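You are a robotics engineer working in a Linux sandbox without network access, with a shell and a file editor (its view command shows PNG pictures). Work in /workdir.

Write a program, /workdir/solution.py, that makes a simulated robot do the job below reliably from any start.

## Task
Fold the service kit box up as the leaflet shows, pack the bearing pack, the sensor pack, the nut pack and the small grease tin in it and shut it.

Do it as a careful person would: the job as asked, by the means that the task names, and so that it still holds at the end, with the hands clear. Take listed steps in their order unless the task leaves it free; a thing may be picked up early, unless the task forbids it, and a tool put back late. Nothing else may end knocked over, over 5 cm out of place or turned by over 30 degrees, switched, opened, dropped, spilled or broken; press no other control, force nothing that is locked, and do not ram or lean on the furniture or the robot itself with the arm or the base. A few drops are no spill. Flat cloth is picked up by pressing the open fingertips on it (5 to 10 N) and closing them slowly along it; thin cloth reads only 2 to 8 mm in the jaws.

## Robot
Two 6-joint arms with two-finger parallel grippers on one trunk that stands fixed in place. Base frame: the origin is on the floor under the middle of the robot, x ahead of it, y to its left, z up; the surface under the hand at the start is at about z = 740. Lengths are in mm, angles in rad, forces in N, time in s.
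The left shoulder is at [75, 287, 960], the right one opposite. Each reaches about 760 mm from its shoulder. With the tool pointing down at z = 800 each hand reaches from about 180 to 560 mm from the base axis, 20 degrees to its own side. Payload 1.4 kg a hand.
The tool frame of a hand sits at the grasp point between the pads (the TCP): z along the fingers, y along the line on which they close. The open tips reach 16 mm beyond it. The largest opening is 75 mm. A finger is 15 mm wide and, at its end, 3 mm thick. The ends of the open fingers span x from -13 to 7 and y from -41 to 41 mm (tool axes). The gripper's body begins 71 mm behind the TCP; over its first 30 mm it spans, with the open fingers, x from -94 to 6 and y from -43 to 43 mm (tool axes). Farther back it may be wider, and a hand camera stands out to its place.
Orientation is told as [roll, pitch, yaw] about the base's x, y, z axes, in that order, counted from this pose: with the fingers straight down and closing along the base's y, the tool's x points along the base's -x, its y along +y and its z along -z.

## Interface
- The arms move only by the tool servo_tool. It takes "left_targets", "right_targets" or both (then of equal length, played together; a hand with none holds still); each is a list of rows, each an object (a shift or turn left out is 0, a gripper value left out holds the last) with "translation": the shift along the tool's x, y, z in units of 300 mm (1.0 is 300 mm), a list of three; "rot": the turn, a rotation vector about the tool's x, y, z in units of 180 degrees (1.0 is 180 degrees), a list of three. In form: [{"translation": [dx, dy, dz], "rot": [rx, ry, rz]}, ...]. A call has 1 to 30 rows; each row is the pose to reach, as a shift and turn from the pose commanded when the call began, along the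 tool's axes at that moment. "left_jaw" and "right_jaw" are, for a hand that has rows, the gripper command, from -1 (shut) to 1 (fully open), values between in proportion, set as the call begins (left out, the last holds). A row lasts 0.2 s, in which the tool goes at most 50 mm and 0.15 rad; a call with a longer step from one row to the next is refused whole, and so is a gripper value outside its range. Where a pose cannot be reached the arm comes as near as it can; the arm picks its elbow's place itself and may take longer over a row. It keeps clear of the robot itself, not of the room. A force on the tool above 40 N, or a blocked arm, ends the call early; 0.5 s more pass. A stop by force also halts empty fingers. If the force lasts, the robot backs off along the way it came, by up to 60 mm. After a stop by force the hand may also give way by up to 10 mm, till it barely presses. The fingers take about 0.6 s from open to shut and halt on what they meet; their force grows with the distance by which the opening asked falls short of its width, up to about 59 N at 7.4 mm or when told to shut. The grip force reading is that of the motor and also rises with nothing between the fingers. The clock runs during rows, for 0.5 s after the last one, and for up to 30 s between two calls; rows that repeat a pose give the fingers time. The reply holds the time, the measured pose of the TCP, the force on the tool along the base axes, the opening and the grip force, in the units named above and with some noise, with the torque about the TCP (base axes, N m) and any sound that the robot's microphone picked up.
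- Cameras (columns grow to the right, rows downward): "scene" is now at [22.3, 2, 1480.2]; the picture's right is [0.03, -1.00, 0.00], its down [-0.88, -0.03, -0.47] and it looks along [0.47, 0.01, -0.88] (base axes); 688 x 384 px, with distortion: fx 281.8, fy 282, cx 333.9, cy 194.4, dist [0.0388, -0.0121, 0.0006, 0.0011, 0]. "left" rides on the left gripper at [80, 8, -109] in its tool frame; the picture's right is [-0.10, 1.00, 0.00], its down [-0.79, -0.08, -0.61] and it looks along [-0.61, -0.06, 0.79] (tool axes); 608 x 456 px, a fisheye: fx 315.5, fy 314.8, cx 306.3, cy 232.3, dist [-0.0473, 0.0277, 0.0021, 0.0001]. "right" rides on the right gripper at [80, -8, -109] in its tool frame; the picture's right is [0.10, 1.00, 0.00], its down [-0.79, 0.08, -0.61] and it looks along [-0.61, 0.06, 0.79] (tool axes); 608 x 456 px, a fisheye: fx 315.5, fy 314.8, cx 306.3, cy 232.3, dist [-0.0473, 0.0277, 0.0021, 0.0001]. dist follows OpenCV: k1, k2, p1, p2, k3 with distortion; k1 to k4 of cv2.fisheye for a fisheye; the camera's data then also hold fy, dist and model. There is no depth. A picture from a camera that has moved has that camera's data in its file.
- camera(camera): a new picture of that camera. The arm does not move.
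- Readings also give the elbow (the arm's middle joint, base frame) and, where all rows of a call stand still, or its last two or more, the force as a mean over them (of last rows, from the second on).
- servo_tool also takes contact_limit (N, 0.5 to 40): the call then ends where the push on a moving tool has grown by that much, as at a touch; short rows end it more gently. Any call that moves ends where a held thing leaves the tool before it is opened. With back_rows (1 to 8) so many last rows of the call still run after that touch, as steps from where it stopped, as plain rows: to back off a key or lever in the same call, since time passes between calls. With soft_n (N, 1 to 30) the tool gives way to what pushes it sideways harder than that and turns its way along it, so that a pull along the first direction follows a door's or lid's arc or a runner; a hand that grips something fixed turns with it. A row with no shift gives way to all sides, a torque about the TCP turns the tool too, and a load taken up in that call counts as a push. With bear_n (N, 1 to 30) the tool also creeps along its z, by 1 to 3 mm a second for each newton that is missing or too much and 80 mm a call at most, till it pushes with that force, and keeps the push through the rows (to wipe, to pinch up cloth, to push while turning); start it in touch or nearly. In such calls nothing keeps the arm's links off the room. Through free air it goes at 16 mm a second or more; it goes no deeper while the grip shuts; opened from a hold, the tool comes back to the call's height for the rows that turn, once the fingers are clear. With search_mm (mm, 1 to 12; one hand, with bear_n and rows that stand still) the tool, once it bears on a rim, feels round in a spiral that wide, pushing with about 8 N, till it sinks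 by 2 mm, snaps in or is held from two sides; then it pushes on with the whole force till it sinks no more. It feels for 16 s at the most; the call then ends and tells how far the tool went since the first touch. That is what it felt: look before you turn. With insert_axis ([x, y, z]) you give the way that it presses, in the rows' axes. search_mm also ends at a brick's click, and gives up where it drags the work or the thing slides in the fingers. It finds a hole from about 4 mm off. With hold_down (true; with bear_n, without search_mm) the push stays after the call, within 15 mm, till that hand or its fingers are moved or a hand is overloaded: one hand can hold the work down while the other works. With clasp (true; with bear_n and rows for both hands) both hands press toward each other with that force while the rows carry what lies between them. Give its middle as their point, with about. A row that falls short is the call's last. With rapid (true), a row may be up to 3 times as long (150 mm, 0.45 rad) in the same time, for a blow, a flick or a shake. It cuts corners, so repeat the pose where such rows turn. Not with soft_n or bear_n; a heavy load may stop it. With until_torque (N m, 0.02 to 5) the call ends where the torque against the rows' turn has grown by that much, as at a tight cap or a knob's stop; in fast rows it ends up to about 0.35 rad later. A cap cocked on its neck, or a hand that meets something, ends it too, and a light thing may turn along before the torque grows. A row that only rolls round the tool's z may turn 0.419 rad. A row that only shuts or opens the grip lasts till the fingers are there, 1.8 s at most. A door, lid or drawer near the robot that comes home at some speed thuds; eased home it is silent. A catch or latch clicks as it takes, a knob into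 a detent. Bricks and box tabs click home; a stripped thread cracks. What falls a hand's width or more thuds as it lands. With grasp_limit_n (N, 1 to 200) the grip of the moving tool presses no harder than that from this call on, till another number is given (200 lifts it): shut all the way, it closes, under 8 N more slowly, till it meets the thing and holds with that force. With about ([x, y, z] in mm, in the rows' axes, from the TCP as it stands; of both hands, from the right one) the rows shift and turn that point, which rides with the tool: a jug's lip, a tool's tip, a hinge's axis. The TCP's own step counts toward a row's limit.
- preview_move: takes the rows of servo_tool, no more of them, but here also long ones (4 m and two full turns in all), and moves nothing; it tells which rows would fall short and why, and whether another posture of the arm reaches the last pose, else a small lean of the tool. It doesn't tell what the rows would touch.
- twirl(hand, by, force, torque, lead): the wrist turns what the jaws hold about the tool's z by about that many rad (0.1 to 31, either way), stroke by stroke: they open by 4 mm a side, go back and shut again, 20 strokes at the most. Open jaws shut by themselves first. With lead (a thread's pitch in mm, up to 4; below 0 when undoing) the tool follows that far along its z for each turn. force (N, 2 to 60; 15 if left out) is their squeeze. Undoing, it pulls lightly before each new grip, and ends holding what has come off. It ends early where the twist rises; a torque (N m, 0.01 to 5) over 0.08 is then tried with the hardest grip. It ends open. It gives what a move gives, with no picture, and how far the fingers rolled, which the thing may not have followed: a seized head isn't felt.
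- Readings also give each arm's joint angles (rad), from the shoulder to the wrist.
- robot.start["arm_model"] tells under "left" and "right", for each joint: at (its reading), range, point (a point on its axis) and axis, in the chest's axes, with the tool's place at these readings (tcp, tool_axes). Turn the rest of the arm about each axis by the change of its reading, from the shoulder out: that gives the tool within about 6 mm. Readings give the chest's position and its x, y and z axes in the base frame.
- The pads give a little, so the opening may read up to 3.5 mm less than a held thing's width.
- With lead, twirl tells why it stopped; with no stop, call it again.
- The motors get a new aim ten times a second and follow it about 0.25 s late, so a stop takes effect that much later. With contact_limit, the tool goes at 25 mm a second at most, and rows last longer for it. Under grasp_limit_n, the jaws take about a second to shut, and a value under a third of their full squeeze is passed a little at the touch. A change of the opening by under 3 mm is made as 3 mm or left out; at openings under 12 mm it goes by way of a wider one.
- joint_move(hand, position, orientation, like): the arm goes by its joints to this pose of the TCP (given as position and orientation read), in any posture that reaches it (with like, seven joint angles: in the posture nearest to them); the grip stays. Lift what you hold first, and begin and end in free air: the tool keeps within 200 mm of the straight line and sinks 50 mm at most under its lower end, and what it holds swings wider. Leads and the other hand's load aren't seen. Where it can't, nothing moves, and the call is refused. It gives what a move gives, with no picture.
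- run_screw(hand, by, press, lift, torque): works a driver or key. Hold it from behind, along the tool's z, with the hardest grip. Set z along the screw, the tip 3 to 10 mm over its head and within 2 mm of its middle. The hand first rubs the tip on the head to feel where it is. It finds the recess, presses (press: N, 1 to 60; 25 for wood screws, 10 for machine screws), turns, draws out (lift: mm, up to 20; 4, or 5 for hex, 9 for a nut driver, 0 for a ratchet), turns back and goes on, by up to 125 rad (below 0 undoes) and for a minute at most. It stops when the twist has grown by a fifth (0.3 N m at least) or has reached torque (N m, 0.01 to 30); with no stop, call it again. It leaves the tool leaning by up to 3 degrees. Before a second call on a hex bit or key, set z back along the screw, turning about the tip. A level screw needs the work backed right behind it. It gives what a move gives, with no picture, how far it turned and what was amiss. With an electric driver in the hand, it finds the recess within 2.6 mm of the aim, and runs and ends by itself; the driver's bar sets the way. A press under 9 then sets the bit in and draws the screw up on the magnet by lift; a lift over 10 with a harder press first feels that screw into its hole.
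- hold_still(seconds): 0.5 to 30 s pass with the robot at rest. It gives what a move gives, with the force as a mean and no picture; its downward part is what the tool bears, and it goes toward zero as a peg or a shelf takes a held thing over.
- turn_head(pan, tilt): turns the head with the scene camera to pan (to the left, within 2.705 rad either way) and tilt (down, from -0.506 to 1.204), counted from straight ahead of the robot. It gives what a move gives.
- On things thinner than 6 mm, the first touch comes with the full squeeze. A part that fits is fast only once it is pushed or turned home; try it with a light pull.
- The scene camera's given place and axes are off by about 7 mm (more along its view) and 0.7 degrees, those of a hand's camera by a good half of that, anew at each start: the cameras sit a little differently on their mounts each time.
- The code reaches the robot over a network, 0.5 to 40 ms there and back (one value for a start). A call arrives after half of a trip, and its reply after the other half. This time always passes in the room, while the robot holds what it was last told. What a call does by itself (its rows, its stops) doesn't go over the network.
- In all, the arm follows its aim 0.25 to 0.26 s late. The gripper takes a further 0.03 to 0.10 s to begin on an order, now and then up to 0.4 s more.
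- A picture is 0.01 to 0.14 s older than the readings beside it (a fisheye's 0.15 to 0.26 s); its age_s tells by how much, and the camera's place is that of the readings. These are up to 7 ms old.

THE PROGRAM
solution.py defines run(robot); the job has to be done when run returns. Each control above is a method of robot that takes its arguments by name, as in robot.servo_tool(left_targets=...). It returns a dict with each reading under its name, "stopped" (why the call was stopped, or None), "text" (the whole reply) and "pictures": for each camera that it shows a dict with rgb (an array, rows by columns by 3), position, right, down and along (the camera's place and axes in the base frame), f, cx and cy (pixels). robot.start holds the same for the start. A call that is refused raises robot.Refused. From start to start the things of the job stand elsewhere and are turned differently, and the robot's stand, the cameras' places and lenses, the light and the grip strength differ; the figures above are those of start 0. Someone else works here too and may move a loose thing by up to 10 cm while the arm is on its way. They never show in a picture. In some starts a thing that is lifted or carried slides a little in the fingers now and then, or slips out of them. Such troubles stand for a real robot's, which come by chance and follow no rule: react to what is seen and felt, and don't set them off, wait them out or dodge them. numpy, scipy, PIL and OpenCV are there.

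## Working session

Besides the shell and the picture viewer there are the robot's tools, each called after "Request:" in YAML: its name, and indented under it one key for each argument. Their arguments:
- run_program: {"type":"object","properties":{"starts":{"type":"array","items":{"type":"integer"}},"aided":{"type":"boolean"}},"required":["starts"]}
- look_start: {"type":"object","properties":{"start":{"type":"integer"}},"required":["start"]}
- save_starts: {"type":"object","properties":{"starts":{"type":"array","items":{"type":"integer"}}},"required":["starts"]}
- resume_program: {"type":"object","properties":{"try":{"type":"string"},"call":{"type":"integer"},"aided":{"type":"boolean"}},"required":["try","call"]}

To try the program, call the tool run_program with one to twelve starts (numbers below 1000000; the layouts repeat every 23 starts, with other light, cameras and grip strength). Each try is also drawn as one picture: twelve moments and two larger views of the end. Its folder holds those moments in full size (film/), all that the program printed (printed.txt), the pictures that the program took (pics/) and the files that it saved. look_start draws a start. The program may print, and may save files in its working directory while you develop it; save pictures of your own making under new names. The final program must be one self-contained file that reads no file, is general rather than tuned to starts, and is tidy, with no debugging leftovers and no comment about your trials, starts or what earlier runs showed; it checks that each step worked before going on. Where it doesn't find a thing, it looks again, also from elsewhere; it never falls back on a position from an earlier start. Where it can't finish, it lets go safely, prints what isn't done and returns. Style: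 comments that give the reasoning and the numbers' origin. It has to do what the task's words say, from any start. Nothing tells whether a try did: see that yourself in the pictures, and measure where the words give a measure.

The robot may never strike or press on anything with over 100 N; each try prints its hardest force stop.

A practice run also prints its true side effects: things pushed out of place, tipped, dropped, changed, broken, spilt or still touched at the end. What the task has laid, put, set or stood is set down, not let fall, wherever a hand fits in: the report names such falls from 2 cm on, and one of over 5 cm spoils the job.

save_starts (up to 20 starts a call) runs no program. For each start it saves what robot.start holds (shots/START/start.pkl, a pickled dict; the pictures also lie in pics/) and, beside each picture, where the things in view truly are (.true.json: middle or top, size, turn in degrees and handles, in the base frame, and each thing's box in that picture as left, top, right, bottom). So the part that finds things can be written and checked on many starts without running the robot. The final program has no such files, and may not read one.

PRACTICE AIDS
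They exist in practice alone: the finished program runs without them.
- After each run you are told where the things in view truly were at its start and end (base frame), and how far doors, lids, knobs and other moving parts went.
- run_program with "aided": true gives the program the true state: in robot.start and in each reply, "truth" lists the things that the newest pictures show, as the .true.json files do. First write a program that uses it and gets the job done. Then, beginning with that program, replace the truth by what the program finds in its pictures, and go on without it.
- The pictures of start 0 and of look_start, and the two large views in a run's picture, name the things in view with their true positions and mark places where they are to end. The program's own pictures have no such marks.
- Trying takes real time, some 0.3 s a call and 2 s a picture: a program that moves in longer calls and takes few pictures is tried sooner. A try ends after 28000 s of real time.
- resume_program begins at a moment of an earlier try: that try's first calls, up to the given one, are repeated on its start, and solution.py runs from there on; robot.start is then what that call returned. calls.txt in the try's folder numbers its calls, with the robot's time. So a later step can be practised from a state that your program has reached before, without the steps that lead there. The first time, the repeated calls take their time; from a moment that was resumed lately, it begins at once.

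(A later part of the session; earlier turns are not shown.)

Request:
run_program:
  starts: [171,172,173,174,175,176,177,178,179,180,181,182]

```text
start 171: the program ran to its end; ended at 2028 s after 1104 calls; force stops 0; side effects: none; picture: runs/137_start171/film.png
truly, at the start (base frame, mm): service kit box middle [504.0, 282.0, 741.0], turned 2.0 degrees; bearing pack middle [522.0, -9.0, 749.0], turned 102.0 degrees; service kit box inside top [504.0, 284.0, 743.0], turned 2.0 degrees; sensor pack middle [513.0, -180.0, 749.0], turned 59.0 degrees; nut pack middle [393.0, -145.0, 749.0], turned -73.0 degrees; small grease tin middle [435.0, -71.0, 749.0], turned -180.0 degrees; service kit box left front ear middle [391.0, 176.0, 741.0], turned to -0.0 degrees (shut 90.0, open 0.0); service kit box left side middle [387.0, 278.0, 741.0], turned to 0.0 degrees (shut 90.0, open 0.0); service kit box front wall middle [508.0, 180.0, 741.0], turned to -0.0 degrees (shut 90.0, open 0.0); service kit box wall top middle [509.0, 151.0, 741.0], turned to -0.0 degrees (shut 90.0, open 0.0); service kit box inner wall middle [510.0, 123.0, 741.0], turned to -0.0 degrees (shut 90.0, open 0.0); service kit box left back ear middle [384.0, 380.0, 741.0], turned to 0.0 degrees (shut 90.0, open 0.0); service kit box back wall middle [501.0, 384.0, 741.0], turned to -0.0 degrees (shut 90.0, open 0.0); service kit box left lid wing middle [391.0, 481.0, 741.0], turned to 0.0 degrees (shut 90.0, open 0.0); service kit box right front ear middle [625.0, 184.0, 741.0], turned to -0.0 degrees (shut 90.0, open 0.0); service kit box right side middle [621.0, 287.0, 741.0], turned to 0.0 degrees (shut 90.0, open 0.0)
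truly, at the end (base frame, mm): service kit box middle [447.0, -35.0, 741.0], turned -9.0 degrees; service kit box inside top [448.0, -33.0, 743.0], turned -9.0 degrees; service kit box wall top middle [436.0, -108.0, 793.0], turned to 88.3 degrees (shut 90.0, open 0.0); service kit box left front ear middle [374.0, -98.0, 767.0], turned to 89.6 degrees (shut 90.0, open 0.0); service kit box front wall middle [436.0, -111.0, 767.0], turned to 89.4 degrees (shut 90.0, open 0.0); service kit box inner wall middle [437.0, -104.0, 768.0], turned to 90.9 degrees (shut 90.0, open 0.0)
truly, parts that move: service kit box left front ear turns from 90 (shut) to 0 (open) degrees: -0 at the start, -17.7 to 149.3 on the way, 89.6 at the end; service kit box left side turns from 90 (shut) to 0 (open) degrees: 0 at the start, 0 to 144.1 on the way, 89.5 at the end; service kit box front wall turns from 90 (shut) to 0 (open) degrees: -0 at the start, -0.9 to 91.5 on the way, 89.4 at the end; service kit box wall top turns from 90 (shut) to 0 (open) degrees: -0 at the start, -0.2 to 89.3 on the way, 88.3 at the end; service kit box inner wall turns from 90 (shut) to 0 (open) degrees: -0 at the start, -0 to 122.6 on the way, 90.9 at the end; service kit box left back ear turns from 90 (shut) to 0 (open) degrees: 0 at the start, -18 to 150 on the way, 89.4 at the end; service kit box back wall turns from 90 (shut) to 0 (open) degrees: -0 at the start, -1.6 to 90.5 on the way, 87.5 at the end; service kit box left lid wing turns from 90 (shut) to 0 (open) degrees: 0 at the start, 0 to 154.6 on the way, 91.6 at the end
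pinch of the side+: a pose is out of the left arm's reach
pinch of the wing+: a pose is out of the left arm's reach
pinch of the wing+: a pose is out of the left arm's reach
The box is folded, packed and shut.

start 172: the program ran to its end; ended at 1744 s after 927 calls; force stops 0; side effects: none; picture: runs/137_start172/film.png
truly, at the start (base frame, mm): service kit box middle [329.0, 133.0, 741.0], turned 5.0 degrees; bearing pack middle [429.0, -118.0, 749.0], turned -113.0 degrees; service kit box inside top [329.0, 134.0, 743.0], turned 5.0 degrees; sensor pack middle [558.0, -38.0, 749.0], turned 165.0 degrees; nut pack middle [518.0, -277.0, 749.0], turned -90.0 degrees; small grease tin middle [265.0, -197.0, 749.0], turned 132.0 degrees; service kit box left front ear middle [221.0, 20.0, 741.0], turned to -0.0 degrees (shut 90.0, open 0.0); service kit box front wall middle [338.0, 31.0, 741.0], turned to -0.0 degrees (shut 90.0, open 0.0); service kit box wall top middle [340.0, 2.0, 741.0], turned to -0.0 degrees (shut 90.0, open 0.0); service kit box left side middle [212.0, 123.0, 741.0], turned to -0.0 degrees (shut 90.0, open 0.0); service kit box inner wall middle [343.0, -26.0, 741.0], turned to -0.0 degrees (shut 90.0, open 0.0); service kit box right front ear middle [454.0, 41.0, 741.0], turned to -0.0 degrees (shut 90.0, open 0.0); service kit box left back ear middle [204.0, 224.0, 741.0], turned to 0.0 degrees (shut 90.0, open 0.0); service kit box back wall middle [320.0, 235.0, 741.0], turned to -0.0 degrees (shut 90.0, open 0.0); service kit box right side middle [446.0, 143.0, 741.0], turned to 0.0 degrees (shut 90.0, open 0.0); service kit box right back ear middle [437.0, 244.0, 741.0], turned to 0.0 degrees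 (shut 90.0, open 0.0)
truly, at the end (base frame, mm): service kit box middle [407.0, 23.0, 741.0], turned 9.0 degrees; service kit box inside top [407.0, 24.0, 743.0], turned 9.0 degrees; nut pack middle [366.0, -8.0, 752.0], turned -81.0 degrees; service kit box back wall middle [395.0, 99.0, 767.0], turned to 87.5 degrees (shut 90.0, open 0.0)
truly, parts that move: service kit box left front ear turns from 90 (shut) to 0 (open) degrees: -0 at the start, -8.5 to 149.1 on the way, 89.6 at the end; service kit box front wall turns from 90 (shut) to 0 (open) degrees: -0 at the start, -0.2 to 92.2 on the way, 89.4 at the end; service kit box wall top turns from 90 (shut) to 0 (open) degrees: -0 at the start, -0.2 to 89.5 on the way, 87.9 at the end; service kit box left side turns from 90 (shut) to 0 (open) degrees: -0 at the start, -0 to 140.3 on the way, 89.7 at the end; service kit box inner wall turns from 90 (shut) to 0 (open) degrees: -0 at the start, -0 to 124.1 on the way, 91.3 at the end; service kit box right front ear turns from 90 (shut) to 0 (open) degrees: -0 at the start, -1 to 141.5 on the way, 89.6 at the end; service kit box left back ear turns from 90 (shut) to 0 (open) degrees: 0 at the start, -8.8 to 150.1 on the way, 89.4 at the end; service kit box back wall turns from 90 (shut) to 0 (open) degrees: -0 at the start, -1.1 to 90.5 on the way, 87.5 at the end
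The box is folded, packed and shut.

start 173: the program ran to its end; ended at 1866 s after 1003 calls; force stops 0; side effects: none; picture: runs/137_start173/film.png
truly, at the start (base frame, mm): service kit box middle [426.0, 207.0, 741.0], turned 10.0 degrees; bearing pack middle [314.0, -142.0, 749.0], turned -99.0 degrees; service kit box inside top [426.0, 208.0, 743.0], turned 10.0 degrees; sensor pack middle [428.0, -252.0, 749.0], turned -5.0 degrees; nut pack middle [494.0, -110.0, 749.0], turned 72.0 degrees; small grease tin middle [303.0, -262.0, 749.0], turned 134.0 degrees; service kit box left front ear middle [329.0, 85.0, 741.0], turned to -0.0 degrees (shut 90.0, open 0.0); service kit box left side middle [311.0, 186.0, 741.0], turned to 0.0 degrees (shut 90.0, open 0.0); service kit box wall top middle [449.0, 77.0, 741.0], turned to -0.0 degrees (shut 90.0, open 0.0); service kit box front wall middle [444.0, 106.0, 741.0], turned to -0.0 degrees (shut 90.0, open 0.0); service kit box inner wall middle [454.0, 49.0, 741.0], turned to -0.0 degrees (shut 90.0, open 0.0); service kit box left back ear middle [293.0, 286.0, 741.0], turned to 0.0 degrees (shut 90.0, open 0.0); service kit box back wall middle [408.0, 307.0, 741.0], turned to -0.0 degrees (shut 90.0, open 0.0); service kit box right front ear middle [559.0, 126.0, 741.0], turned to -0.0 degrees (shut 90.0, open 0.0); service kit box right side middle [541.0, 227.0, 741.0], turned to 0.0 degrees (shut 90.0, open 0.0); service kit box left lid wing middle [285.0, 387.0, 741.0], turned to 0.0 degrees (shut 90.0, open 0.0)
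truly, at the end (base frame, mm): service kit box middle [400.0, -2.0, 741.0], turned -1.0 degrees; service kit box inside top [400.0, -1.0, 743.0], turned -1.0 degrees
truly, parts that move: service kit box left front ear turns from 90 (shut) to 0 (open) degrees: -0 at the start, -13.9 to 149.5 on the way, 89.6 at the end; service kit box left side turns from 90 (shut) to 0 (open) degrees: 0 at the start, 0 to 142.8 on the way, 89.5 at the end; service kit box wall top turns from 90 (shut) to 0 (open) degrees: -0 at the start, -0.2 to 88.7 on the way, 88 at the end; service kit box front wall turns from 90 (shut) to 0 (open) degrees: -0 at the start, -0.9 to 91 on the way, 89.4 at the end; service kit box inner wall turns from 90 (shut) to 0 (open) degrees: -0 at the start, -0 to 120.7 on the way, 91.2 at the end; service kit box left back ear turns from 90 (shut) to 0 (open) degrees: 0 at the start, -14.1 to 149.6 on the way, 89.4 at the end; service kit box back wall turns from 90 (shut) to 0 (open) degrees: -0 at the start, -0.9 to 90.5 on the way, 87.5 at the end; service kit box right front ear turns from 90 (shut) to 0 (open) degrees: -0 at the start, -4.9 to 149.4 on the way, 89.6 at the end
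The box is folded, packed and shut.

start 174: the program ran to its end; ended at 1815 s after 974 calls; force stops 0; side effects: none; picture: runs/137_start174/film.png
truly, at the start (base frame, mm): service kit box middle [494.0, 169.0, 741.0], turned 6.0 degrees; bearing pack middle [600.0, -197.0, 749.0], turned 53.0 degrees; service kit box inside top [494.0, 170.0, 743.0], turned 6.0 degrees; sensor pack middle [499.0, -220.0, 749.0], turned -80.0 degrees; nut pack middle [595.0, -112.0, 749.0], turned 157.0 degrees; small grease tin middle [395.0, -93.0, 749.0], turned 143.0 degrees; service kit box left side middle [377.0, 156.0, 741.0], turned to 0.0 degrees (shut 90.0, open 0.0); service kit box left front ear middle [388.0, 54.0, 741.0], turned to -0.0 degrees (shut 90.0, open 0.0); service kit box left back ear middle [367.0, 257.0, 741.0], turned to 0.0 degrees (shut 90.0, open 0.0); service kit box front wall middle [505.0, 67.0, 741.0], turned to -0.0 degrees (shut 90.0, open 0.0); service kit box wall top middle [508.0, 38.0, 741.0], turned to -0.0 degrees (shut 90.0, open 0.0); service kit box back wall middle [483.0, 270.0, 741.0], turned to -0.0 degrees (shut 90.0, open 0.0); service kit box inner wall middle [511.0, 10.0, 741.0], turned to -0.0 degrees (shut 90.0, open 0.0); service kit box left lid wing middle [366.0, 358.0, 741.0], turned to 0.0 degrees (shut 90.0, open 0.0); service kit box lid middle [472.0, 367.0, 741.0], turned to 0.0 degrees (shut 90.0, open 0.0); service kit box right side middle [610.0, 181.0, 741.0], turned to 0.0 degrees (shut 90.0, open 0.0)
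truly, at the end (base frame, mm): service kit box middle [447.0, -6.0, 741.0], turned -2.0 degrees; service kit box inside top [447.0, -4.0, 743.0], turned -2.0 degrees
truly, parts that move: service kit box left side turns from 90 (shut) to 0 (open) degrees: 0 at the start, 0 to 144.3 on the way, 89.7 at the end; service kit box left front ear turns from 90 (shut) to 0 (open) degrees: -0 at the start, -18 to 149.3 on the way, 89.6 at the end; service kit box left back ear turns from 90 (shut) to 0 (open) degrees: 0 at the start, -18.3 to 149.8 on the way, 89.4 at the end; service kit box front wall turns from 90 (shut) to 0 (open) degrees: -0 at the start, -0.1 to 91.3 on the way, 89.4 at the end; service kit box wall top turns from 90 (shut) to 0 (open) degrees: -0 at the start, -0.1 to 89.5 on the way, 88.5 at the end; service kit box back wall turns from 90 (shut) to 0 (open) degrees: -0 at the start, -1.4 to 90.5 on the way, 87.5 at the end; service kit box inner wall turns from 90 (shut) to 0 (open) degrees: -0 at the start, -0 to 121.3 on the way, 90.7 at the end; service kit box left lid wing turns from 90 (shut) to 0 (open) degrees: 0 at the start, 0 to 155.9 on the way, 92.9 at the end
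The box is folded, packed and shut.

start 175: the program ran to its end; ended at 1726 s after 939 calls; force stops 0; side effects: none; picture: runs/137_start175/film.png
truly, at the start (base frame, mm): service kit box middle [474.0, 154.0, 741.0], turned 19.0 degrees; bearing pack middle [577.0, -271.0, 749.0], turned 104.0 degrees; service kit box inside top [474.0, 156.0, 743.0], turned 19.0 degrees; sensor pack middle [519.0, -126.0, 749.0], turned -30.0 degrees; nut pack middle [617.0, -90.0, 749.0], turned -51.0 degrees; small grease tin middle [349.0, -180.0, 749.0], turned -100.0 degrees; service kit box left side middle [364.0, 116.0, 741.0], turned to 0.0 degrees (shut 90.0, open 0.0); service kit box left back ear middle [331.0, 212.0, 741.0], turned to 0.0 degrees (shut 90.0, open 0.0); service kit box left front ear middle [397.0, 19.0, 741.0], turned to -0.0 degrees (shut 90.0, open 0.0); service kit box left lid wing middle [308.0, 311.0, 741.0], turned to 0.0 degrees (shut 90.0, open 0.0); service kit box back wall middle [441.0, 251.0, 741.0], turned to -0.0 degrees (shut 90.0, open 0.0); service kit box front wall middle [508.0, 57.0, 741.0], turned to -0.0 degrees (shut 90.0, open 0.0); service kit box wall top middle [517.0, 30.0, 741.0], turned to -0.0 degrees (shut 90.0, open 0.0); service kit box inner wall middle [527.0, 3.0, 741.0], turned to -0.0 degrees (shut 90.0, open 0.0); service kit box lid middle [409.0, 342.0, 741.0], turned to 0.0 degrees (shut 90.0, open 0.0); service kit box right side middle [585.0, 192.0, 741.0], turned to 0.0 degrees (shut 90.0, open 0.0)
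truly, at the end (base frame, mm): service kit box middle [403.0, 32.0, 741.0], turned 8.0 degrees; service kit box back wall middle [392.0, 109.0, 767.0], turned to 87.6 degrees (shut 90.0, open 0.0); service kit box left back ear middle [330.0, 96.0, 767.0], turned to 89.4 degrees (shut 90.0, open 0.0)
truly, parts that move: service kit box left side turns from 90 (shut) to 0 (open) degrees: 0 at the start, 0 to 145.4 on the way, 89.6 at the end; service kit box left back ear turns from 90 (shut) to 0 (open) degrees: 0 at the start, -21.2 to 150.1 on the way, 89.4 at the end; service kit box left front ear turns from 90 (shut) to 0 (open) degrees: -0 at the start, -20.9 to 149.4 on the way, 89.6 at the end; service kit box left lid wing turns from 90 (shut) to 0 (open) degrees: 0 at the start, 0 to 159.2 on the way, 94.6 at the end; service kit box back wall turns from 90 (shut) to 0 (open) degrees: -0 at the start, -1.2 to 90.5 on the way, 87.6 at the end; service kit box front wall turns from 90 (shut) to 0 (open) degrees: -0 at the start, -0.1 to 90.6 on the way, 89.4 at the end; service kit box wall top turns from 90 (shut) to 0 (open) degrees: -0 at the start, -0 to 88.6 on the way, 88 at the end; service kit box inner wall turns from 90 (shut) to 0 (open) degrees: -0 at the start, -0 to 121.1 on the way, 91.2 at the end
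bearing pack: it is not held
The box is folded, packed and shut.

start 176: the program ran to its end; ended at 1739 s after 938 calls; force stops 0; side effects: none; picture: runs/137_start176/film.png
truly, at the start (base frame, mm): service kit box middle [555.0, 146.0, 741.0], turned 37.0 degrees; bearing pack middle [614.0, -122.0, 749.0], turned 105.0 degrees; service kit box inside top [554.0, 147.0, 743.0], turned 37.0 degrees; sensor pack middle [524.0, -108.0, 749.0], turned 12.0 degrees; nut pack middle [429.0, -121.0, 749.0], turned 7.0 degrees; small grease tin middle [369.0, -261.0, 749.0], turned -106.0 degrees; service kit box left back ear middle [400.0, 156.0, 741.0], turned to 0.0 degrees (shut 90.0, open 0.0); service kit box left lid wing middle [347.0, 243.0, 741.0], turned to 0.0 degrees (shut 90.0, open 0.0); service kit box left side middle [461.0, 75.0, 741.0], turned to 0.0 degrees (shut 90.0, open 0.0); service kit box back wall middle [493.0, 227.0, 741.0], turned to -0.0 degrees (shut 90.0, open 0.0); service kit box lid middle [434.0, 304.0, 741.0], turned to 0.0 degrees (shut 90.0, open 0.0); service kit box left front ear middle [524.0, -7.0, 741.0], turned to -0.0 degrees (shut 90.0, open 0.0); service kit box lid flap middle [378.0, 378.0, 741.0], turned to 0.0 degrees (shut 90.0, open 0.0); service kit box front wall middle [617.0, 64.0, 741.0], turned to -0.0 degrees (shut 90.0, open 0.0); service kit box wall top middle [634.0, 41.0, 741.0], turned to -0.0 degrees (shut 90.0, open 0.0); service kit box right back ear middle [586.0, 298.0, 741.0], turned to 0.0 degrees (shut 90.0, open 0.0)
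truly, at the end (base frame, mm): service kit box middle [398.0, -10.0, 741.0], turned -2.0 degrees; service kit box inside top [398.0, -9.0, 743.0], turned -2.0 degrees; service kit box wall top middle [396.0, -84.0, 793.0], turned to 88.7 degrees (shut 90.0, open 0.0)
truly, parts that move: service kit box left back ear turns from 90 (shut) to 0 (open) degrees: 0 at the start, -10 to 149.9 on the way, 89.5 at the end; service kit box left lid wing turns from 90 (shut) to 0 (open) degrees: 0 at the start, 0 to 154.5 on the way, 91.7 at the end; service kit box left side turns from 90 (shut) to 0 (open) degrees: 0 at the start, 0 to 140.9 on the way, 91.1 at the end; service kit box back wall turns from 90 (shut) to 0 (open) degrees: -0 at the start, -1.1 to 90.5 on the way, 87.5 at the end; service kit box lid turns from 90 (shut) to 0 (open) degrees: 0 at the start, -13.4 to 92.9 on the way, 92.9 at the end; service kit box left front ear turns from 90 (shut) to 0 (open) degrees: -0 at the start, -9.8 to 149.9 on the way, 89.6 at the end; service kit box lid flap turns from 90 (shut) to 0 (open) degrees: 0 at the start, 0 to 116.7 on the way, 86.8 at the end; service kit box front wall turns from 90 (shut) to 0 (open) degrees: -0 at the start, -0.2 to 91.8 on the way, 89.4 at the end
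The box is folded, packed and shut.

start 177: the program ran to its end; ended at 1845 s after 913 calls; force stops 0; side effects: none; picture: runs/137_start177/film.png
truly, at the start (base frame, mm): service kit box middle [425.0, 211.0, 741.0], turned -14.0 degrees; bearing pack middle [505.0, -7.0, 749.0], turned -131.0 degrees; service kit box inside top [426.0, 213.0, 743.0], turned -14.0 degrees; sensor pack middle [410.0, -41.0, 749.0], turned 94.0 degrees; nut pack middle [402.0, -110.0, 749.0], turned -57.0 degrees; small grease tin middle [707.0, -70.0, 749.0], turned 0.0 degrees; service kit box left side middle [311.0, 239.0, 741.0], turned to -0.0 degrees (shut 90.0, open 0.0); service kit box left front ear middle [287.0, 139.0, 741.0], turned to -0.0 degrees (shut 90.0, open 0.0); service kit box front wall middle [401.0, 112.0, 741.0], turned to -0.0 degrees (shut 90.0, open 0.0); service kit box wall top middle [395.0, 84.0, 741.0], turned to -0.0 degrees (shut 90.0, open 0.0); service kit box inner wall middle [388.0, 56.0, 741.0], turned to -0.0 degrees (shut 90.0, open 0.0); service kit box left back ear middle [335.0, 337.0, 741.0], turned to 0.0 degrees (shut 90.0, open 0.0); service kit box back wall middle [449.0, 311.0, 741.0], turned to -0.0 degrees (shut 90.0, open 0.0); service kit box right side middle [539.0, 184.0, 741.0], turned to 0.0 degrees (shut 90.0, open 0.0); service kit box right front ear middle [515.0, 84.0, 741.0], turned to -0.0 degrees (shut 90.0, open 0.0); service kit box right back ear middle [563.0, 283.0, 741.0], turned to 0.0 degrees (shut 90.0, open 0.0)
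truly, at the end (base frame, mm): service kit box middle [407.0, 47.0, 741.0], turned -11.0 degrees; service kit box inside top [407.0, 48.0, 743.0], turned -11.0 degrees; service kit box left back ear middle [359.0, 131.0, 767.0], turned to 89.4 degrees (shut 90.0, open 0.0); service kit box back wall middle [422.0, 123.0, 767.0], turned to 87.5 degrees (shut 90.0, open 0.0)
truly, parts that move: service kit box left side turns from 90 (shut) to 0 (open) degrees: -0 at the start, -0 to 141.7 on the way, 89.5 at the end; service kit box left front ear turns from 90 (shut) to 0 (open) degrees: -0 at the start, -14.7 to 149.1 on the way, 89.6 at the end; service kit box front wall turns from 90 (shut) to 0 (open) degrees: -0 at the start, -0.2 to 91.9 on the way, 89.4 at the end; service kit box wall top turns from 90 (shut) to 0 (open) degrees: -0 at the start, -0 to 89.9 on the way, 88.5 at the end; service kit box inner wall turns from 90 (shut) to 0 (open) degrees: -0 at the start, -0 to 121.9 on the way, 90.7 at the end; service kit box left back ear turns from 90 (shut) to 0 (open) degrees: 0 at the start, -14.7 to 149.9 on the way, 89.4 at the end; service kit box back wall turns from 90 (shut) to 0 (open) degrees: -0 at the start, -1.2 to 90.5 on the way, 87.5 at the end; service kit box right side turns from 90 (shut) to 0 (open) degrees: 0 at the start, 0 to 139 on the way, 89.5 at the end
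sensor pack: it is not held
The box is folded, packed and shut.

start 178: the program ran to its end; ended at 1769 s after 917 calls; force stops 0; side effects: none; picture: runs/137_start178/film.png
truly, at the start (base frame, mm): service kit box middle [366.0, 372.0, 741.0], turned 33.0 degrees; bearing pack middle [405.0, -175.0, 749.0], turned 107.0 degrees; service kit box inside top [365.0, 374.0, 743.0], turned 33.0 degrees; sensor pack middle [287.0, -4.0, 749.0], turned 92.0 degrees; nut pack middle [381.0, 75.0, 749.0], turned 109.0 degrees; small grease tin middle [296.0, -136.0, 749.0], turned 21.0 degrees; service kit box left front ear middle [325.0, 222.0, 741.0], turned to -0.0 degrees (shut 90.0, open 0.0); service kit box left side middle [268.0, 308.0, 741.0], turned to 0.0 degrees (shut 90.0, open 0.0); service kit box front wall middle [422.0, 287.0, 741.0], turned to -0.0 degrees (shut 90.0, open 0.0); service kit box wall top middle [438.0, 263.0, 741.0], turned to -0.0 degrees (shut 90.0, open 0.0); service kit box inner wall middle [454.0, 239.0, 741.0], turned to -0.0 degrees (shut 90.0, open 0.0); service kit box left back ear middle [212.0, 393.0, 741.0], turned to 0.0 degrees (shut 90.0, open 0.0); service kit box back wall middle [309.0, 458.0, 741.0], turned to -0.0 degrees (shut 90.0, open 0.0); service kit box right front ear middle [520.0, 351.0, 741.0], turned to -0.0 degrees (shut 90.0, open 0.0); service kit box right side middle [463.0, 437.0, 741.0], turned to -0.0 degrees (shut 90.0, open 0.0); service kit box left lid wing middle [165.0, 482.0, 741.0], turned to 0.0 degrees (shut 90.0, open 0.0)
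truly, at the end (base frame, mm): service kit box middle [403.0, 23.0, 741.0], turned 10.0 degrees; service kit box back wall middle [390.0, 99.0, 767.0], turned to 89.9 degrees (shut 90.0, open 0.0)
truly, parts that move: service kit box left front ear turns from 90 (shut) to 0 (open) degrees: -0 at the start, -10 to 149.5 on the way, 89.6 at the end; service kit box left side turns from 90 (shut) to 0 (open) degrees: 0 at the start, 0 to 141 on the way, 89.5 at the end; service kit box front wall turns from 90 (shut) to 0 (open) degrees: -0 at the start, -0.1 to 91.2 on the way, 89.4 at the end; service kit box wall top turns from 90 (shut) to 0 (open) degrees: -0 at the start, -0.1 to 89.2 on the way, 87.7 at the end; service kit box inner wall turns from 90 (shut) to 0 (open) degrees: -0 at the start, -0 to 121.3 on the way, 91.5 at the end; service kit box left back ear turns from 90 (shut) to 0 (open) degrees: 0 at the start, -10.2 to 149.8 on the way, 89.6 at the end; service kit box back wall turns from 90 (shut) to 0 (open) degrees: -0 at the start, -1.1 to 90.5 on the way, 89.9 at the end; service kit box right front ear turns from 90 (shut) to 0 (open) degrees: -0 at the start, -6.4 to 141.7 on the way, 89.7 at the end
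The box is folded, packed and shut.

start 179: the program ran to its end; ended at 1823 s after 969 calls; force stops 0; side effects: none; picture: runs/137_start179/film.png
truly, at the start (base frame, mm): service kit box middle [402.0, 145.0, 741.0], turned -36.0 degrees; bearing pack middle [445.0, -81.0, 749.0], turned 31.0 degrees; service kit box inside top [403.0, 147.0, 743.0], turned -36.0 degrees; sensor pack middle [310.0, -74.0, 749.0], turned -89.0 degrees; nut pack middle [347.0, -147.0, 749.0], turned -134.0 degrees; small grease tin middle [538.0, -173.0, 749.0], turned 74.0 degrees; service kit box left side middle [307.0, 214.0, 741.0], turned to 0.0 degrees (shut 90.0, open 0.0); service kit box front wall middle [343.0, 62.0, 741.0], turned to -0.0 degrees (shut 90.0, open 0.0); service kit box left front ear middle [247.0, 130.0, 741.0], turned to -0.0 degrees (shut 90.0, open 0.0); service kit box back wall middle [462.0, 228.0, 741.0], turned to -0.0 degrees (shut 90.0, open 0.0); service kit box left back ear middle [366.0, 296.0, 741.0], turned to 0.0 degrees (shut 90.0, open 0.0); service kit box wall top middle [326.0, 39.0, 741.0], turned to -0.0 degrees (shut 90.0, open 0.0); service kit box inner wall middle [309.0, 16.0, 741.0], turned to -0.0 degrees (shut 90.0, open 0.0); service kit box right side middle [497.0, 77.0, 741.0], turned to 0.0 degrees (shut 90.0, open 0.0); service kit box right front ear middle [438.0, -6.0, 741.0], turned to -0.0 degrees (shut 90.0, open 0.0); service kit box right back ear middle [556.0, 160.0, 741.0], turned to 0.0 degrees (shut 90.0, open 0.0)
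truly, at the end (base frame, mm): service kit box middle [403.0, 22.0, 741.0], turned 9.0 degrees; service kit box inside top [403.0, 24.0, 743.0], turned 9.0 degrees; service kit box back wall middle [391.0, 99.0, 767.0], turned to 87.5 degrees (shut 90.0, open 0.0)
truly, parts that move: service kit box left side turns from 90 (shut) to 0 (open) degrees: 0 at the start, 0 to 146.4 on the way, 89.6 at the end; service kit box front wall turns from 90 (shut) to 0 (open) degrees: -0 at the start, -1.5 to 90.8 on the way, 89.4 at the end; service kit box left front ear turns from 90 (shut) to 0 (open) degrees: -0 at the start, -23.8 to 149.8 on the way, 89.6 at the end; service kit box back wall turns from 90 (shut) to 0 (open) degrees: -0 at the start, -0.8 to 90.5 on the way, 87.5 at the end; service kit box left back ear turns from 90 (shut) to 0 (open) degrees: 0 at the start, -24.2 to 149.9 on the way, 89.4 at the end; service kit box wall top turns from 90 (shut) to 0 (open) degrees: -0 at the start, -0.3 to 90.2 on the way, 88.5 at the end; service kit box inner wall turns from 90 (shut) to 0 (open) degrees: -0 at the start, -0 to 124.8 on the way, 90.7 at the end; service kit box right side turns from 90 (shut) to 0 (open) degrees: 0 at the start, 0 to 138.1 on the way, 89.6 at the end
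lift of the back: the hand was stopped
The box is folded, packed and shut.

start 180: the program ran to its end; ended at 1928 s after 1004 calls; force stops 1, the hardest at 44 N; side effects: none; picture: runs/137_start180/film.png
truly, at the start (base frame, mm): service kit box middle [447.0, 259.0, 741.0], turned 3.0 degrees; bearing pack middle [364.0, -80.0, 749.0], turned 26.0 degrees; service kit box inside top [447.0, 261.0, 743.0], turned 3.0 degrees; sensor pack middle [301.0, 28.0, 749.0], turned 9.0 degrees; nut pack middle [527.0, -42.0, 749.0], turned -133.0 degrees; small grease tin middle [389.0, -230.0, 749.0], turned 67.0 degrees; service kit box left side middle [330.0, 253.0, 741.0], turned to 0.0 degrees (shut 90.0, open 0.0); service kit box left front ear middle [335.0, 151.0, 741.0], turned to -0.0 degrees (shut 90.0, open 0.0); service kit box left back ear middle [325.0, 355.0, 741.0], turned to 0.0 degrees (shut 90.0, open 0.0); service kit box front wall middle [452.0, 157.0, 741.0], turned to -0.0 degrees (shut 90.0, open 0.0); service kit box wall top middle [453.0, 128.0, 741.0], turned to -0.0 degrees (shut 90.0, open 0.0); service kit box back wall middle [442.0, 361.0, 741.0], turned to -0.0 degrees (shut 90.0, open 0.0); service kit box inner wall middle [454.0, 99.0, 741.0], turned to -0.0 degrees (shut 90.0, open 0.0); service kit box right side middle [564.0, 264.0, 741.0], turned to 0.0 degrees (shut 90.0, open 0.0); service kit box left lid wing middle [331.0, 456.0, 741.0], turned to 0.0 degrees (shut 90.0, open 0.0); service kit box right front ear middle [568.0, 162.0, 741.0], turned to -0.0 degrees (shut 90.0, open 0.0)
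truly, at the end (base frame, mm): service kit box middle [399.0, 31.0, 741.0], turned 9.0 degrees; service kit box back wall middle [387.0, 108.0, 767.0], turned to 87.6 degrees (shut 90.0, open 0.0); service kit box left back ear middle [325.0, 94.0, 767.0], turned to 89.5 degrees (shut 90.0, open 0.0)
truly, parts that move: service kit box left side turns from 90 (shut) to 0 (open) degrees: 0 at the start, 0 to 143.6 on the way, 90.7 at the end; service kit box left front ear turns from 90 (shut) to 0 (open) degrees: -0 at the start, -16.2 to 149.7 on the way, 89.6 at the end; service kit box left back ear turns from 90 (shut) to 0 (open) degrees: 0 at the start, -16.5 to 149.2 on the way, 89.5 at the end; service kit box front wall turns from 90 (shut) to 0 (open) degrees: -0 at the start, -0.3 to 91.4 on the way, 89.4 at the end; service kit box wall top turns from 90 (shut) to 0 (open) degrees: -0 at the start, -24.6 to 91 on the way, 89.3 at the end; service kit box back wall turns from 90 (shut) to 0 (open) degrees: -0 at the start, -1.3 to 90.5 on the way, 87.6 at the end; service kit box inner wall turns from 90 (shut) to 0 (open) degrees: -0 at the start, -0 to 132.8 on the way, 89.9 at the end; service kit box right side turns from 90 (shut) to 0 (open) degrees: 0 at the start, 0 to 136.9 on the way, 89.6 at the end
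roll of the inner wall: the inner wall has jammed
nut pack: it is not held
The box is folded, packed and shut.

start 181: the program ran to its end; ended at 1621 s after 915 calls; force stops 0; side effects: none; picture: runs/137_start181/film.png
truly, at the start (base frame, mm): service kit box middle [485.0, 268.0, 741.0], turned 32.0 degrees; bearing pack middle [404.0, -221.0, 749.0], turned 30.0 degrees; service kit box inside top [484.0, 269.0, 743.0], turned 32.0 degrees; sensor pack middle [617.0, -125.0, 749.0], turned 88.0 degrees; nut pack middle [374.0, 8.0, 749.0], turned 128.0 degrees; small grease tin middle [528.0, -126.0, 749.0], turned 60.0 degrees; service kit box left side middle [385.0, 206.0, 741.0], turned to 0.0 degrees (shut 90.0, open 0.0); service kit box left back ear middle [332.0, 293.0, 741.0], turned to 0.0 degrees (shut 90.0, open 0.0); service kit box left front ear middle [440.0, 119.0, 741.0], turned to -0.0 degrees (shut 90.0, open 0.0); service kit box left lid wing middle [288.0, 384.0, 741.0], turned to 0.0 degrees (shut 90.0, open 0.0); service kit box back wall middle [431.0, 355.0, 741.0], turned to -0.0 degrees (shut 90.0, open 0.0); service kit box front wall middle [539.0, 181.0, 741.0], turned to -0.0 degrees (shut 90.0, open 0.0); service kit box wall top middle [554.0, 157.0, 741.0], turned to -0.0 degrees (shut 90.0, open 0.0); service kit box inner wall middle [569.0, 132.0, 741.0], turned to -0.0 degrees (shut 90.0, open 0.0); service kit box lid middle [380.0, 437.0, 741.0], turned to -0.0 degrees (shut 90.0, open 0.0); service kit box right side middle [584.0, 330.0, 741.0], turned to -0.0 degrees (shut 90.0, open 0.0)
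truly, at the end (base frame, mm): service kit box middle [403.0, 15.0, 741.0], turned -11.0 degrees; service kit box left back ear middle [355.0, 99.0, 767.0], turned to 89.4 degrees (shut 90.0, open 0.0)
truly, parts that move: service kit box left side turns from 90 (shut) to 0 (open) degrees: 0 at the start, 0 to 144.5 on the way, 89.6 at the end; service kit box left back ear turns from 90 (shut) to 0 (open) degrees: 0 at the start, -18.9 to 149.2 on the way, 89.4 at the end; service kit box left front ear turns from 90 (shut) to 0 (open) degrees: -0 at the start, -18.6 to 149.3 on the way, 89.6 at the end; service kit box left lid wing turns from 90 (shut) to 0 (open) degrees: 0 at the start, 0 to 158.3 on the way, 93.9 at the end; service kit box back wall turns from 90 (shut) to 0 (open) degrees: -0 at the start, -1.1 to 90.5 on the way, 87.6 at the end; service kit box front wall turns from 90 (shut) to 0 (open) degrees: -0 at the start, -0.9 to 91.4 on the way, 89.4 at the end; service kit box wall top turns from 90 (shut) to 0 (open) degrees: -0 at the start, -0.2 to 89.3 on the way, 88.2 at the end; service kit box inner wall turns from 90 (shut) to 0 (open) degrees: -0 at the start, -0 to 120.1 on the way, 91 at the end
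The box is folded, packed and shut.

start 182: the program ran to its end; ended at 1778 s after 947 calls; force stops 0; side effects: none; picture: runs/137_start182/film.png
truly, at the start (base frame, mm): service kit box middle [475.0, 178.0, 741.0], turned 24.0 degrees; bearing pack middle [467.0, -138.0, 749.0], turned 98.0 degrees; service kit box inside top [474.0, 180.0, 743.0], turned 24.0 degrees; sensor pack middle [393.0, -57.0, 749.0], turned -172.0 degrees; nut pack middle [622.0, -143.0, 749.0], turned -45.0 degrees; small grease tin middle [400.0, -294.0, 749.0], turned -101.0 degrees; service kit box left side middle [368.0, 131.0, 741.0], turned to 0.0 degrees (shut 90.0, open 0.0); service kit box left back ear middle [327.0, 224.0, 741.0], turned to 0.0 degrees (shut 90.0, open 0.0); service kit box left front ear middle [410.0, 37.0, 741.0], turned to -0.0 degrees (shut 90.0, open 0.0); service kit box left lid wing middle [295.0, 320.0, 741.0], turned to 0.0 degrees (shut 90.0, open 0.0); service kit box back wall middle [433.0, 272.0, 741.0], turned to -0.0 degrees (shut 90.0, open 0.0); service kit box front wall middle [517.0, 85.0, 741.0], turned to -0.0 degrees (shut 90.0, open 0.0); service kit box wall top middle [528.0, 59.0, 741.0], turned to -0.0 degrees (shut 90.0, open 0.0); service kit box lid middle [394.0, 360.0, 741.0], turned to -0.0 degrees (shut 90.0, open 0.0); service kit box inner wall middle [540.0, 33.0, 741.0], turned to -0.0 degrees (shut 90.0, open 0.0); service kit box right side middle [582.0, 226.0, 741.0], turned to -0.0 degrees (shut 90.0, open 0.0)
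truly, at the end (base frame, mm): service kit box middle [406.0, 16.0, 741.0], turned -9.0 degrees; service kit box inside top [407.0, 17.0, 743.0], turned -9.0 degrees; service kit box left back ear middle [355.0, 98.0, 767.0], turned to 89.4 degrees (shut 90.0, open 0.0)
truly, parts that move: service kit box left side turns from 90 (shut) to 0 (open) degrees: 0 at the start, 0 to 145.3 on the way, 89.5 at the end; service kit box left back ear turns from 90 (shut) to 0 (open) degrees: 0 at the start, -21 to 149.1 on the way, 89.4 at the end; service kit box left front ear turns from 90 (shut) to 0 (open) degrees: -0 at the start, -20.7 to 149.9 on the way, 89.6 at the end; service kit box left lid wing turns from 90 (shut) to 0 (open) degrees: 0 at the start, 0 to 158.5 on the way, 94.8 at the end; service kit box back wall turns from 90 (shut) to 0 (open) degrees: -0 at the start, -3.7 to 90.5 on the way, 87.5 at the end; service kit box front wall turns from 90 (shut) to 0 (open) degrees: -0 at the start, -0.3 to 90.6 on the way, 89.4 at the end; service kit box wall top turns from 90 (shut) to 0 (open) degrees: -0 at the start, -0.2 to 90.3 on the way, 89.7 at the end; service kit box lid turns from 90 (shut) to 0 (open) degrees: -0 at the start, -9.4 to 92.4 on the way, 92.4 at the end
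The box is folded, packed and shut.
```

```bash
cd /workdir; python3 dev/ends.py 137; python3 dev/ins.py 137; cat dev/ins.py
```

```text
import sys,glob,os,re
from PIL import Image,ImageDraw
run=sys.argv[1]
ds=sorted(glob.glob(f'/workdir/runs/{run}_start*'))
M=Image.new('RGB',(4*400,3*300))
for i,d in enumerate(ds):
    fs=sorted(glob.glob(d+'/pics/*.png'),key=lambda f:int(os.path.basename(f).split('_')[0]))
    ns=[int(os.path.basename(f).split('_')[0]) for f in fs]
    # last scene picture that is followed by at least 9 more pictures: before the last carry
    k=[j for j,f in enumerate(fs) if 'scene' in f and len(fs)-j>10][-1]
    f=fs[k+3+int(sys.argv[2]) if len(sys.argv)>2 else k+3]
    im=Image.open(f).convert('RGB').resize((400,300),Image.LANCZOS)
    ImageDraw.Draw(im).text((4,4),os.path.basename(d)+' '+os.path.basename(f),fill=(255,0,0))
    M.paste(im,(i%4*400,i//4*300))
M.save('/workdir/pics/ins_%s.png'%run)
```

View /workdir/pics/ends_137.png

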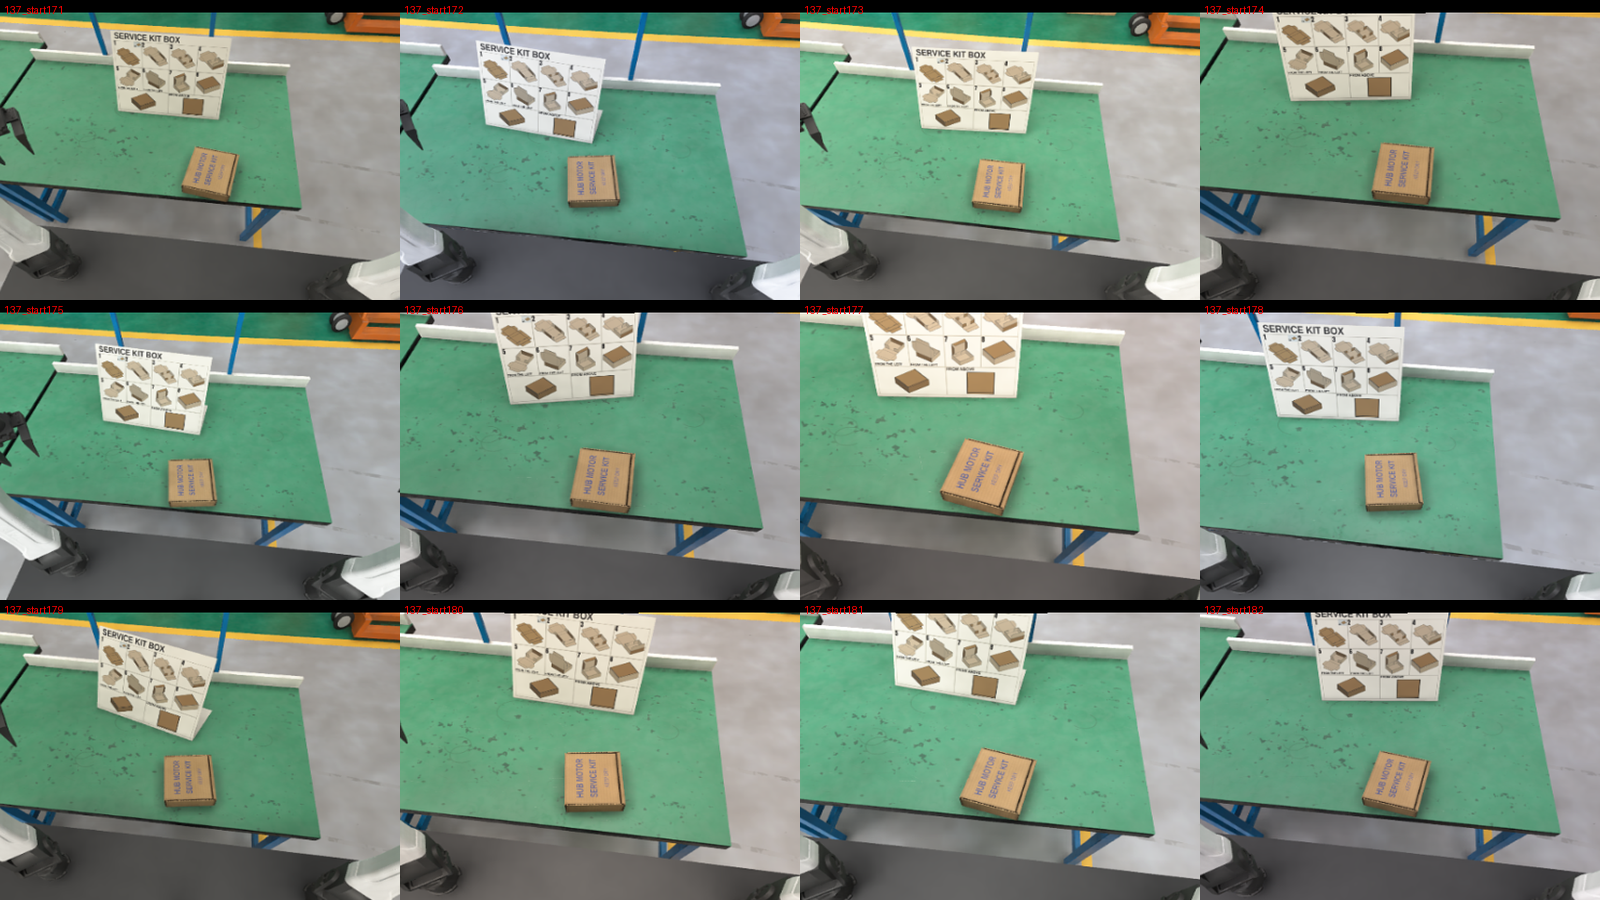

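View /workdir/pics/ins_137.png

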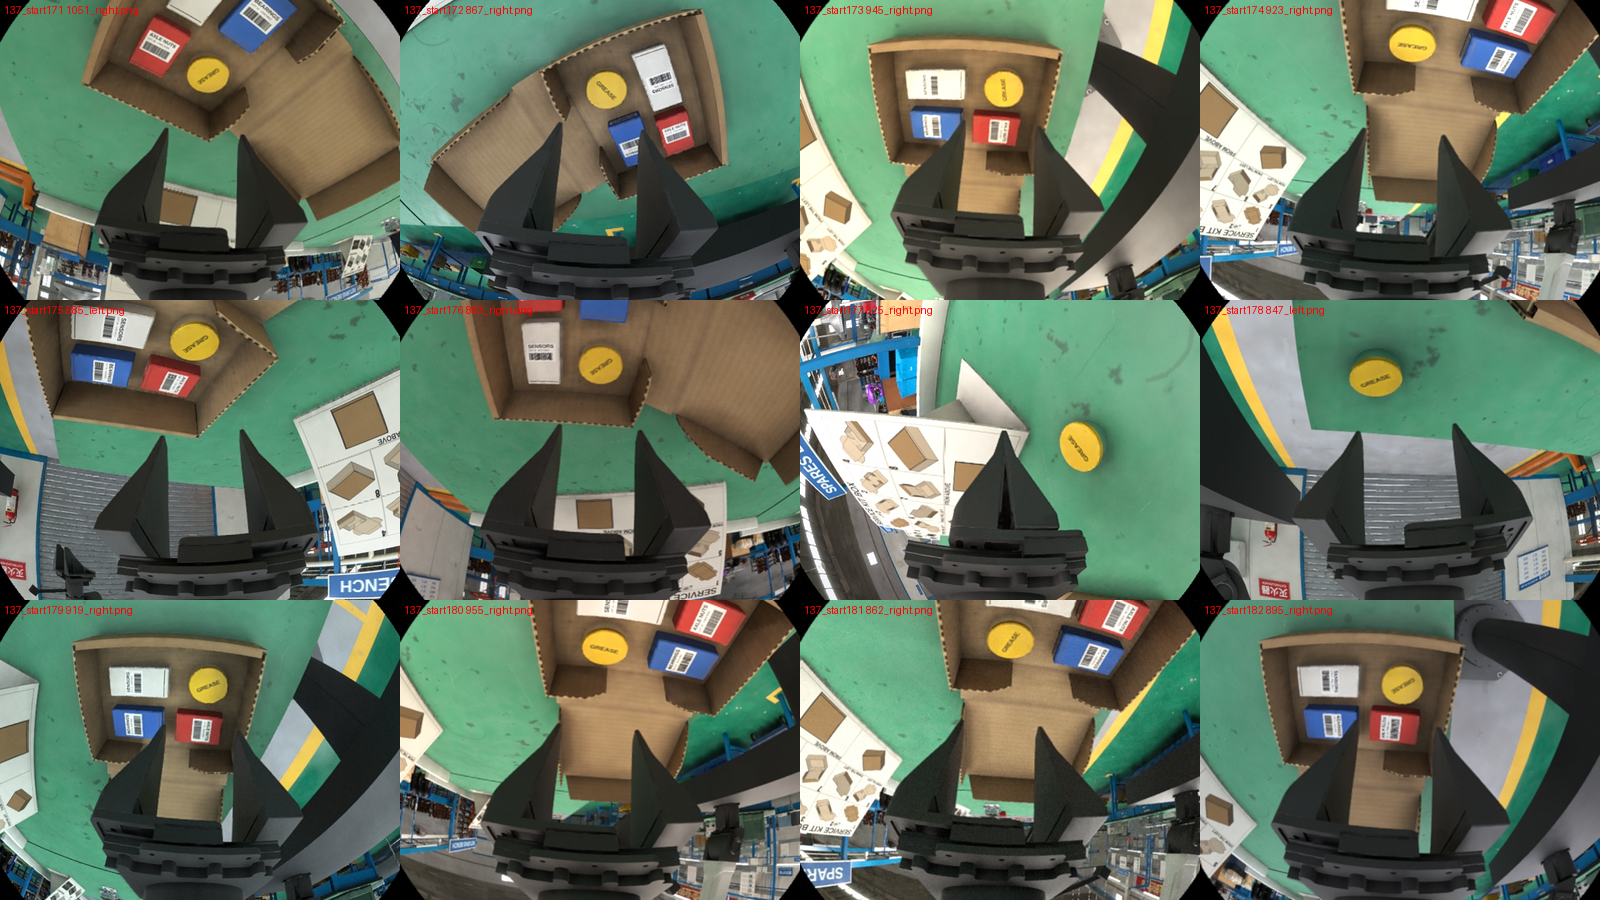

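```bash
cd /workdir; python3 - <<'E'
import glob,os
from PIL import Image,ImageDraw
M=Image.new('RGB',(5*320,4*240))
for r,s in enumerate((177,178)):
    fs=sorted(glob.glob(f'runs/137_start{s}/pics/*.png'),key=lambda f:int(os.path.basename(f).split('_')[0]))
    for i,f in enumerate(fs[-12:-2]):
        im=Image.open(f).convert('RGB').resize((320,240),Image.LANCZOS)
        ImageDraw.Draw(im).text((4,4),f'{s} '+os.path.basename(f),fill=(255,0,0))
        M.paste(im,(i%5*320,(r*2+i//5)*240))
M.save('pics/ins_137b.png')
E
```

```text
(no output)
```

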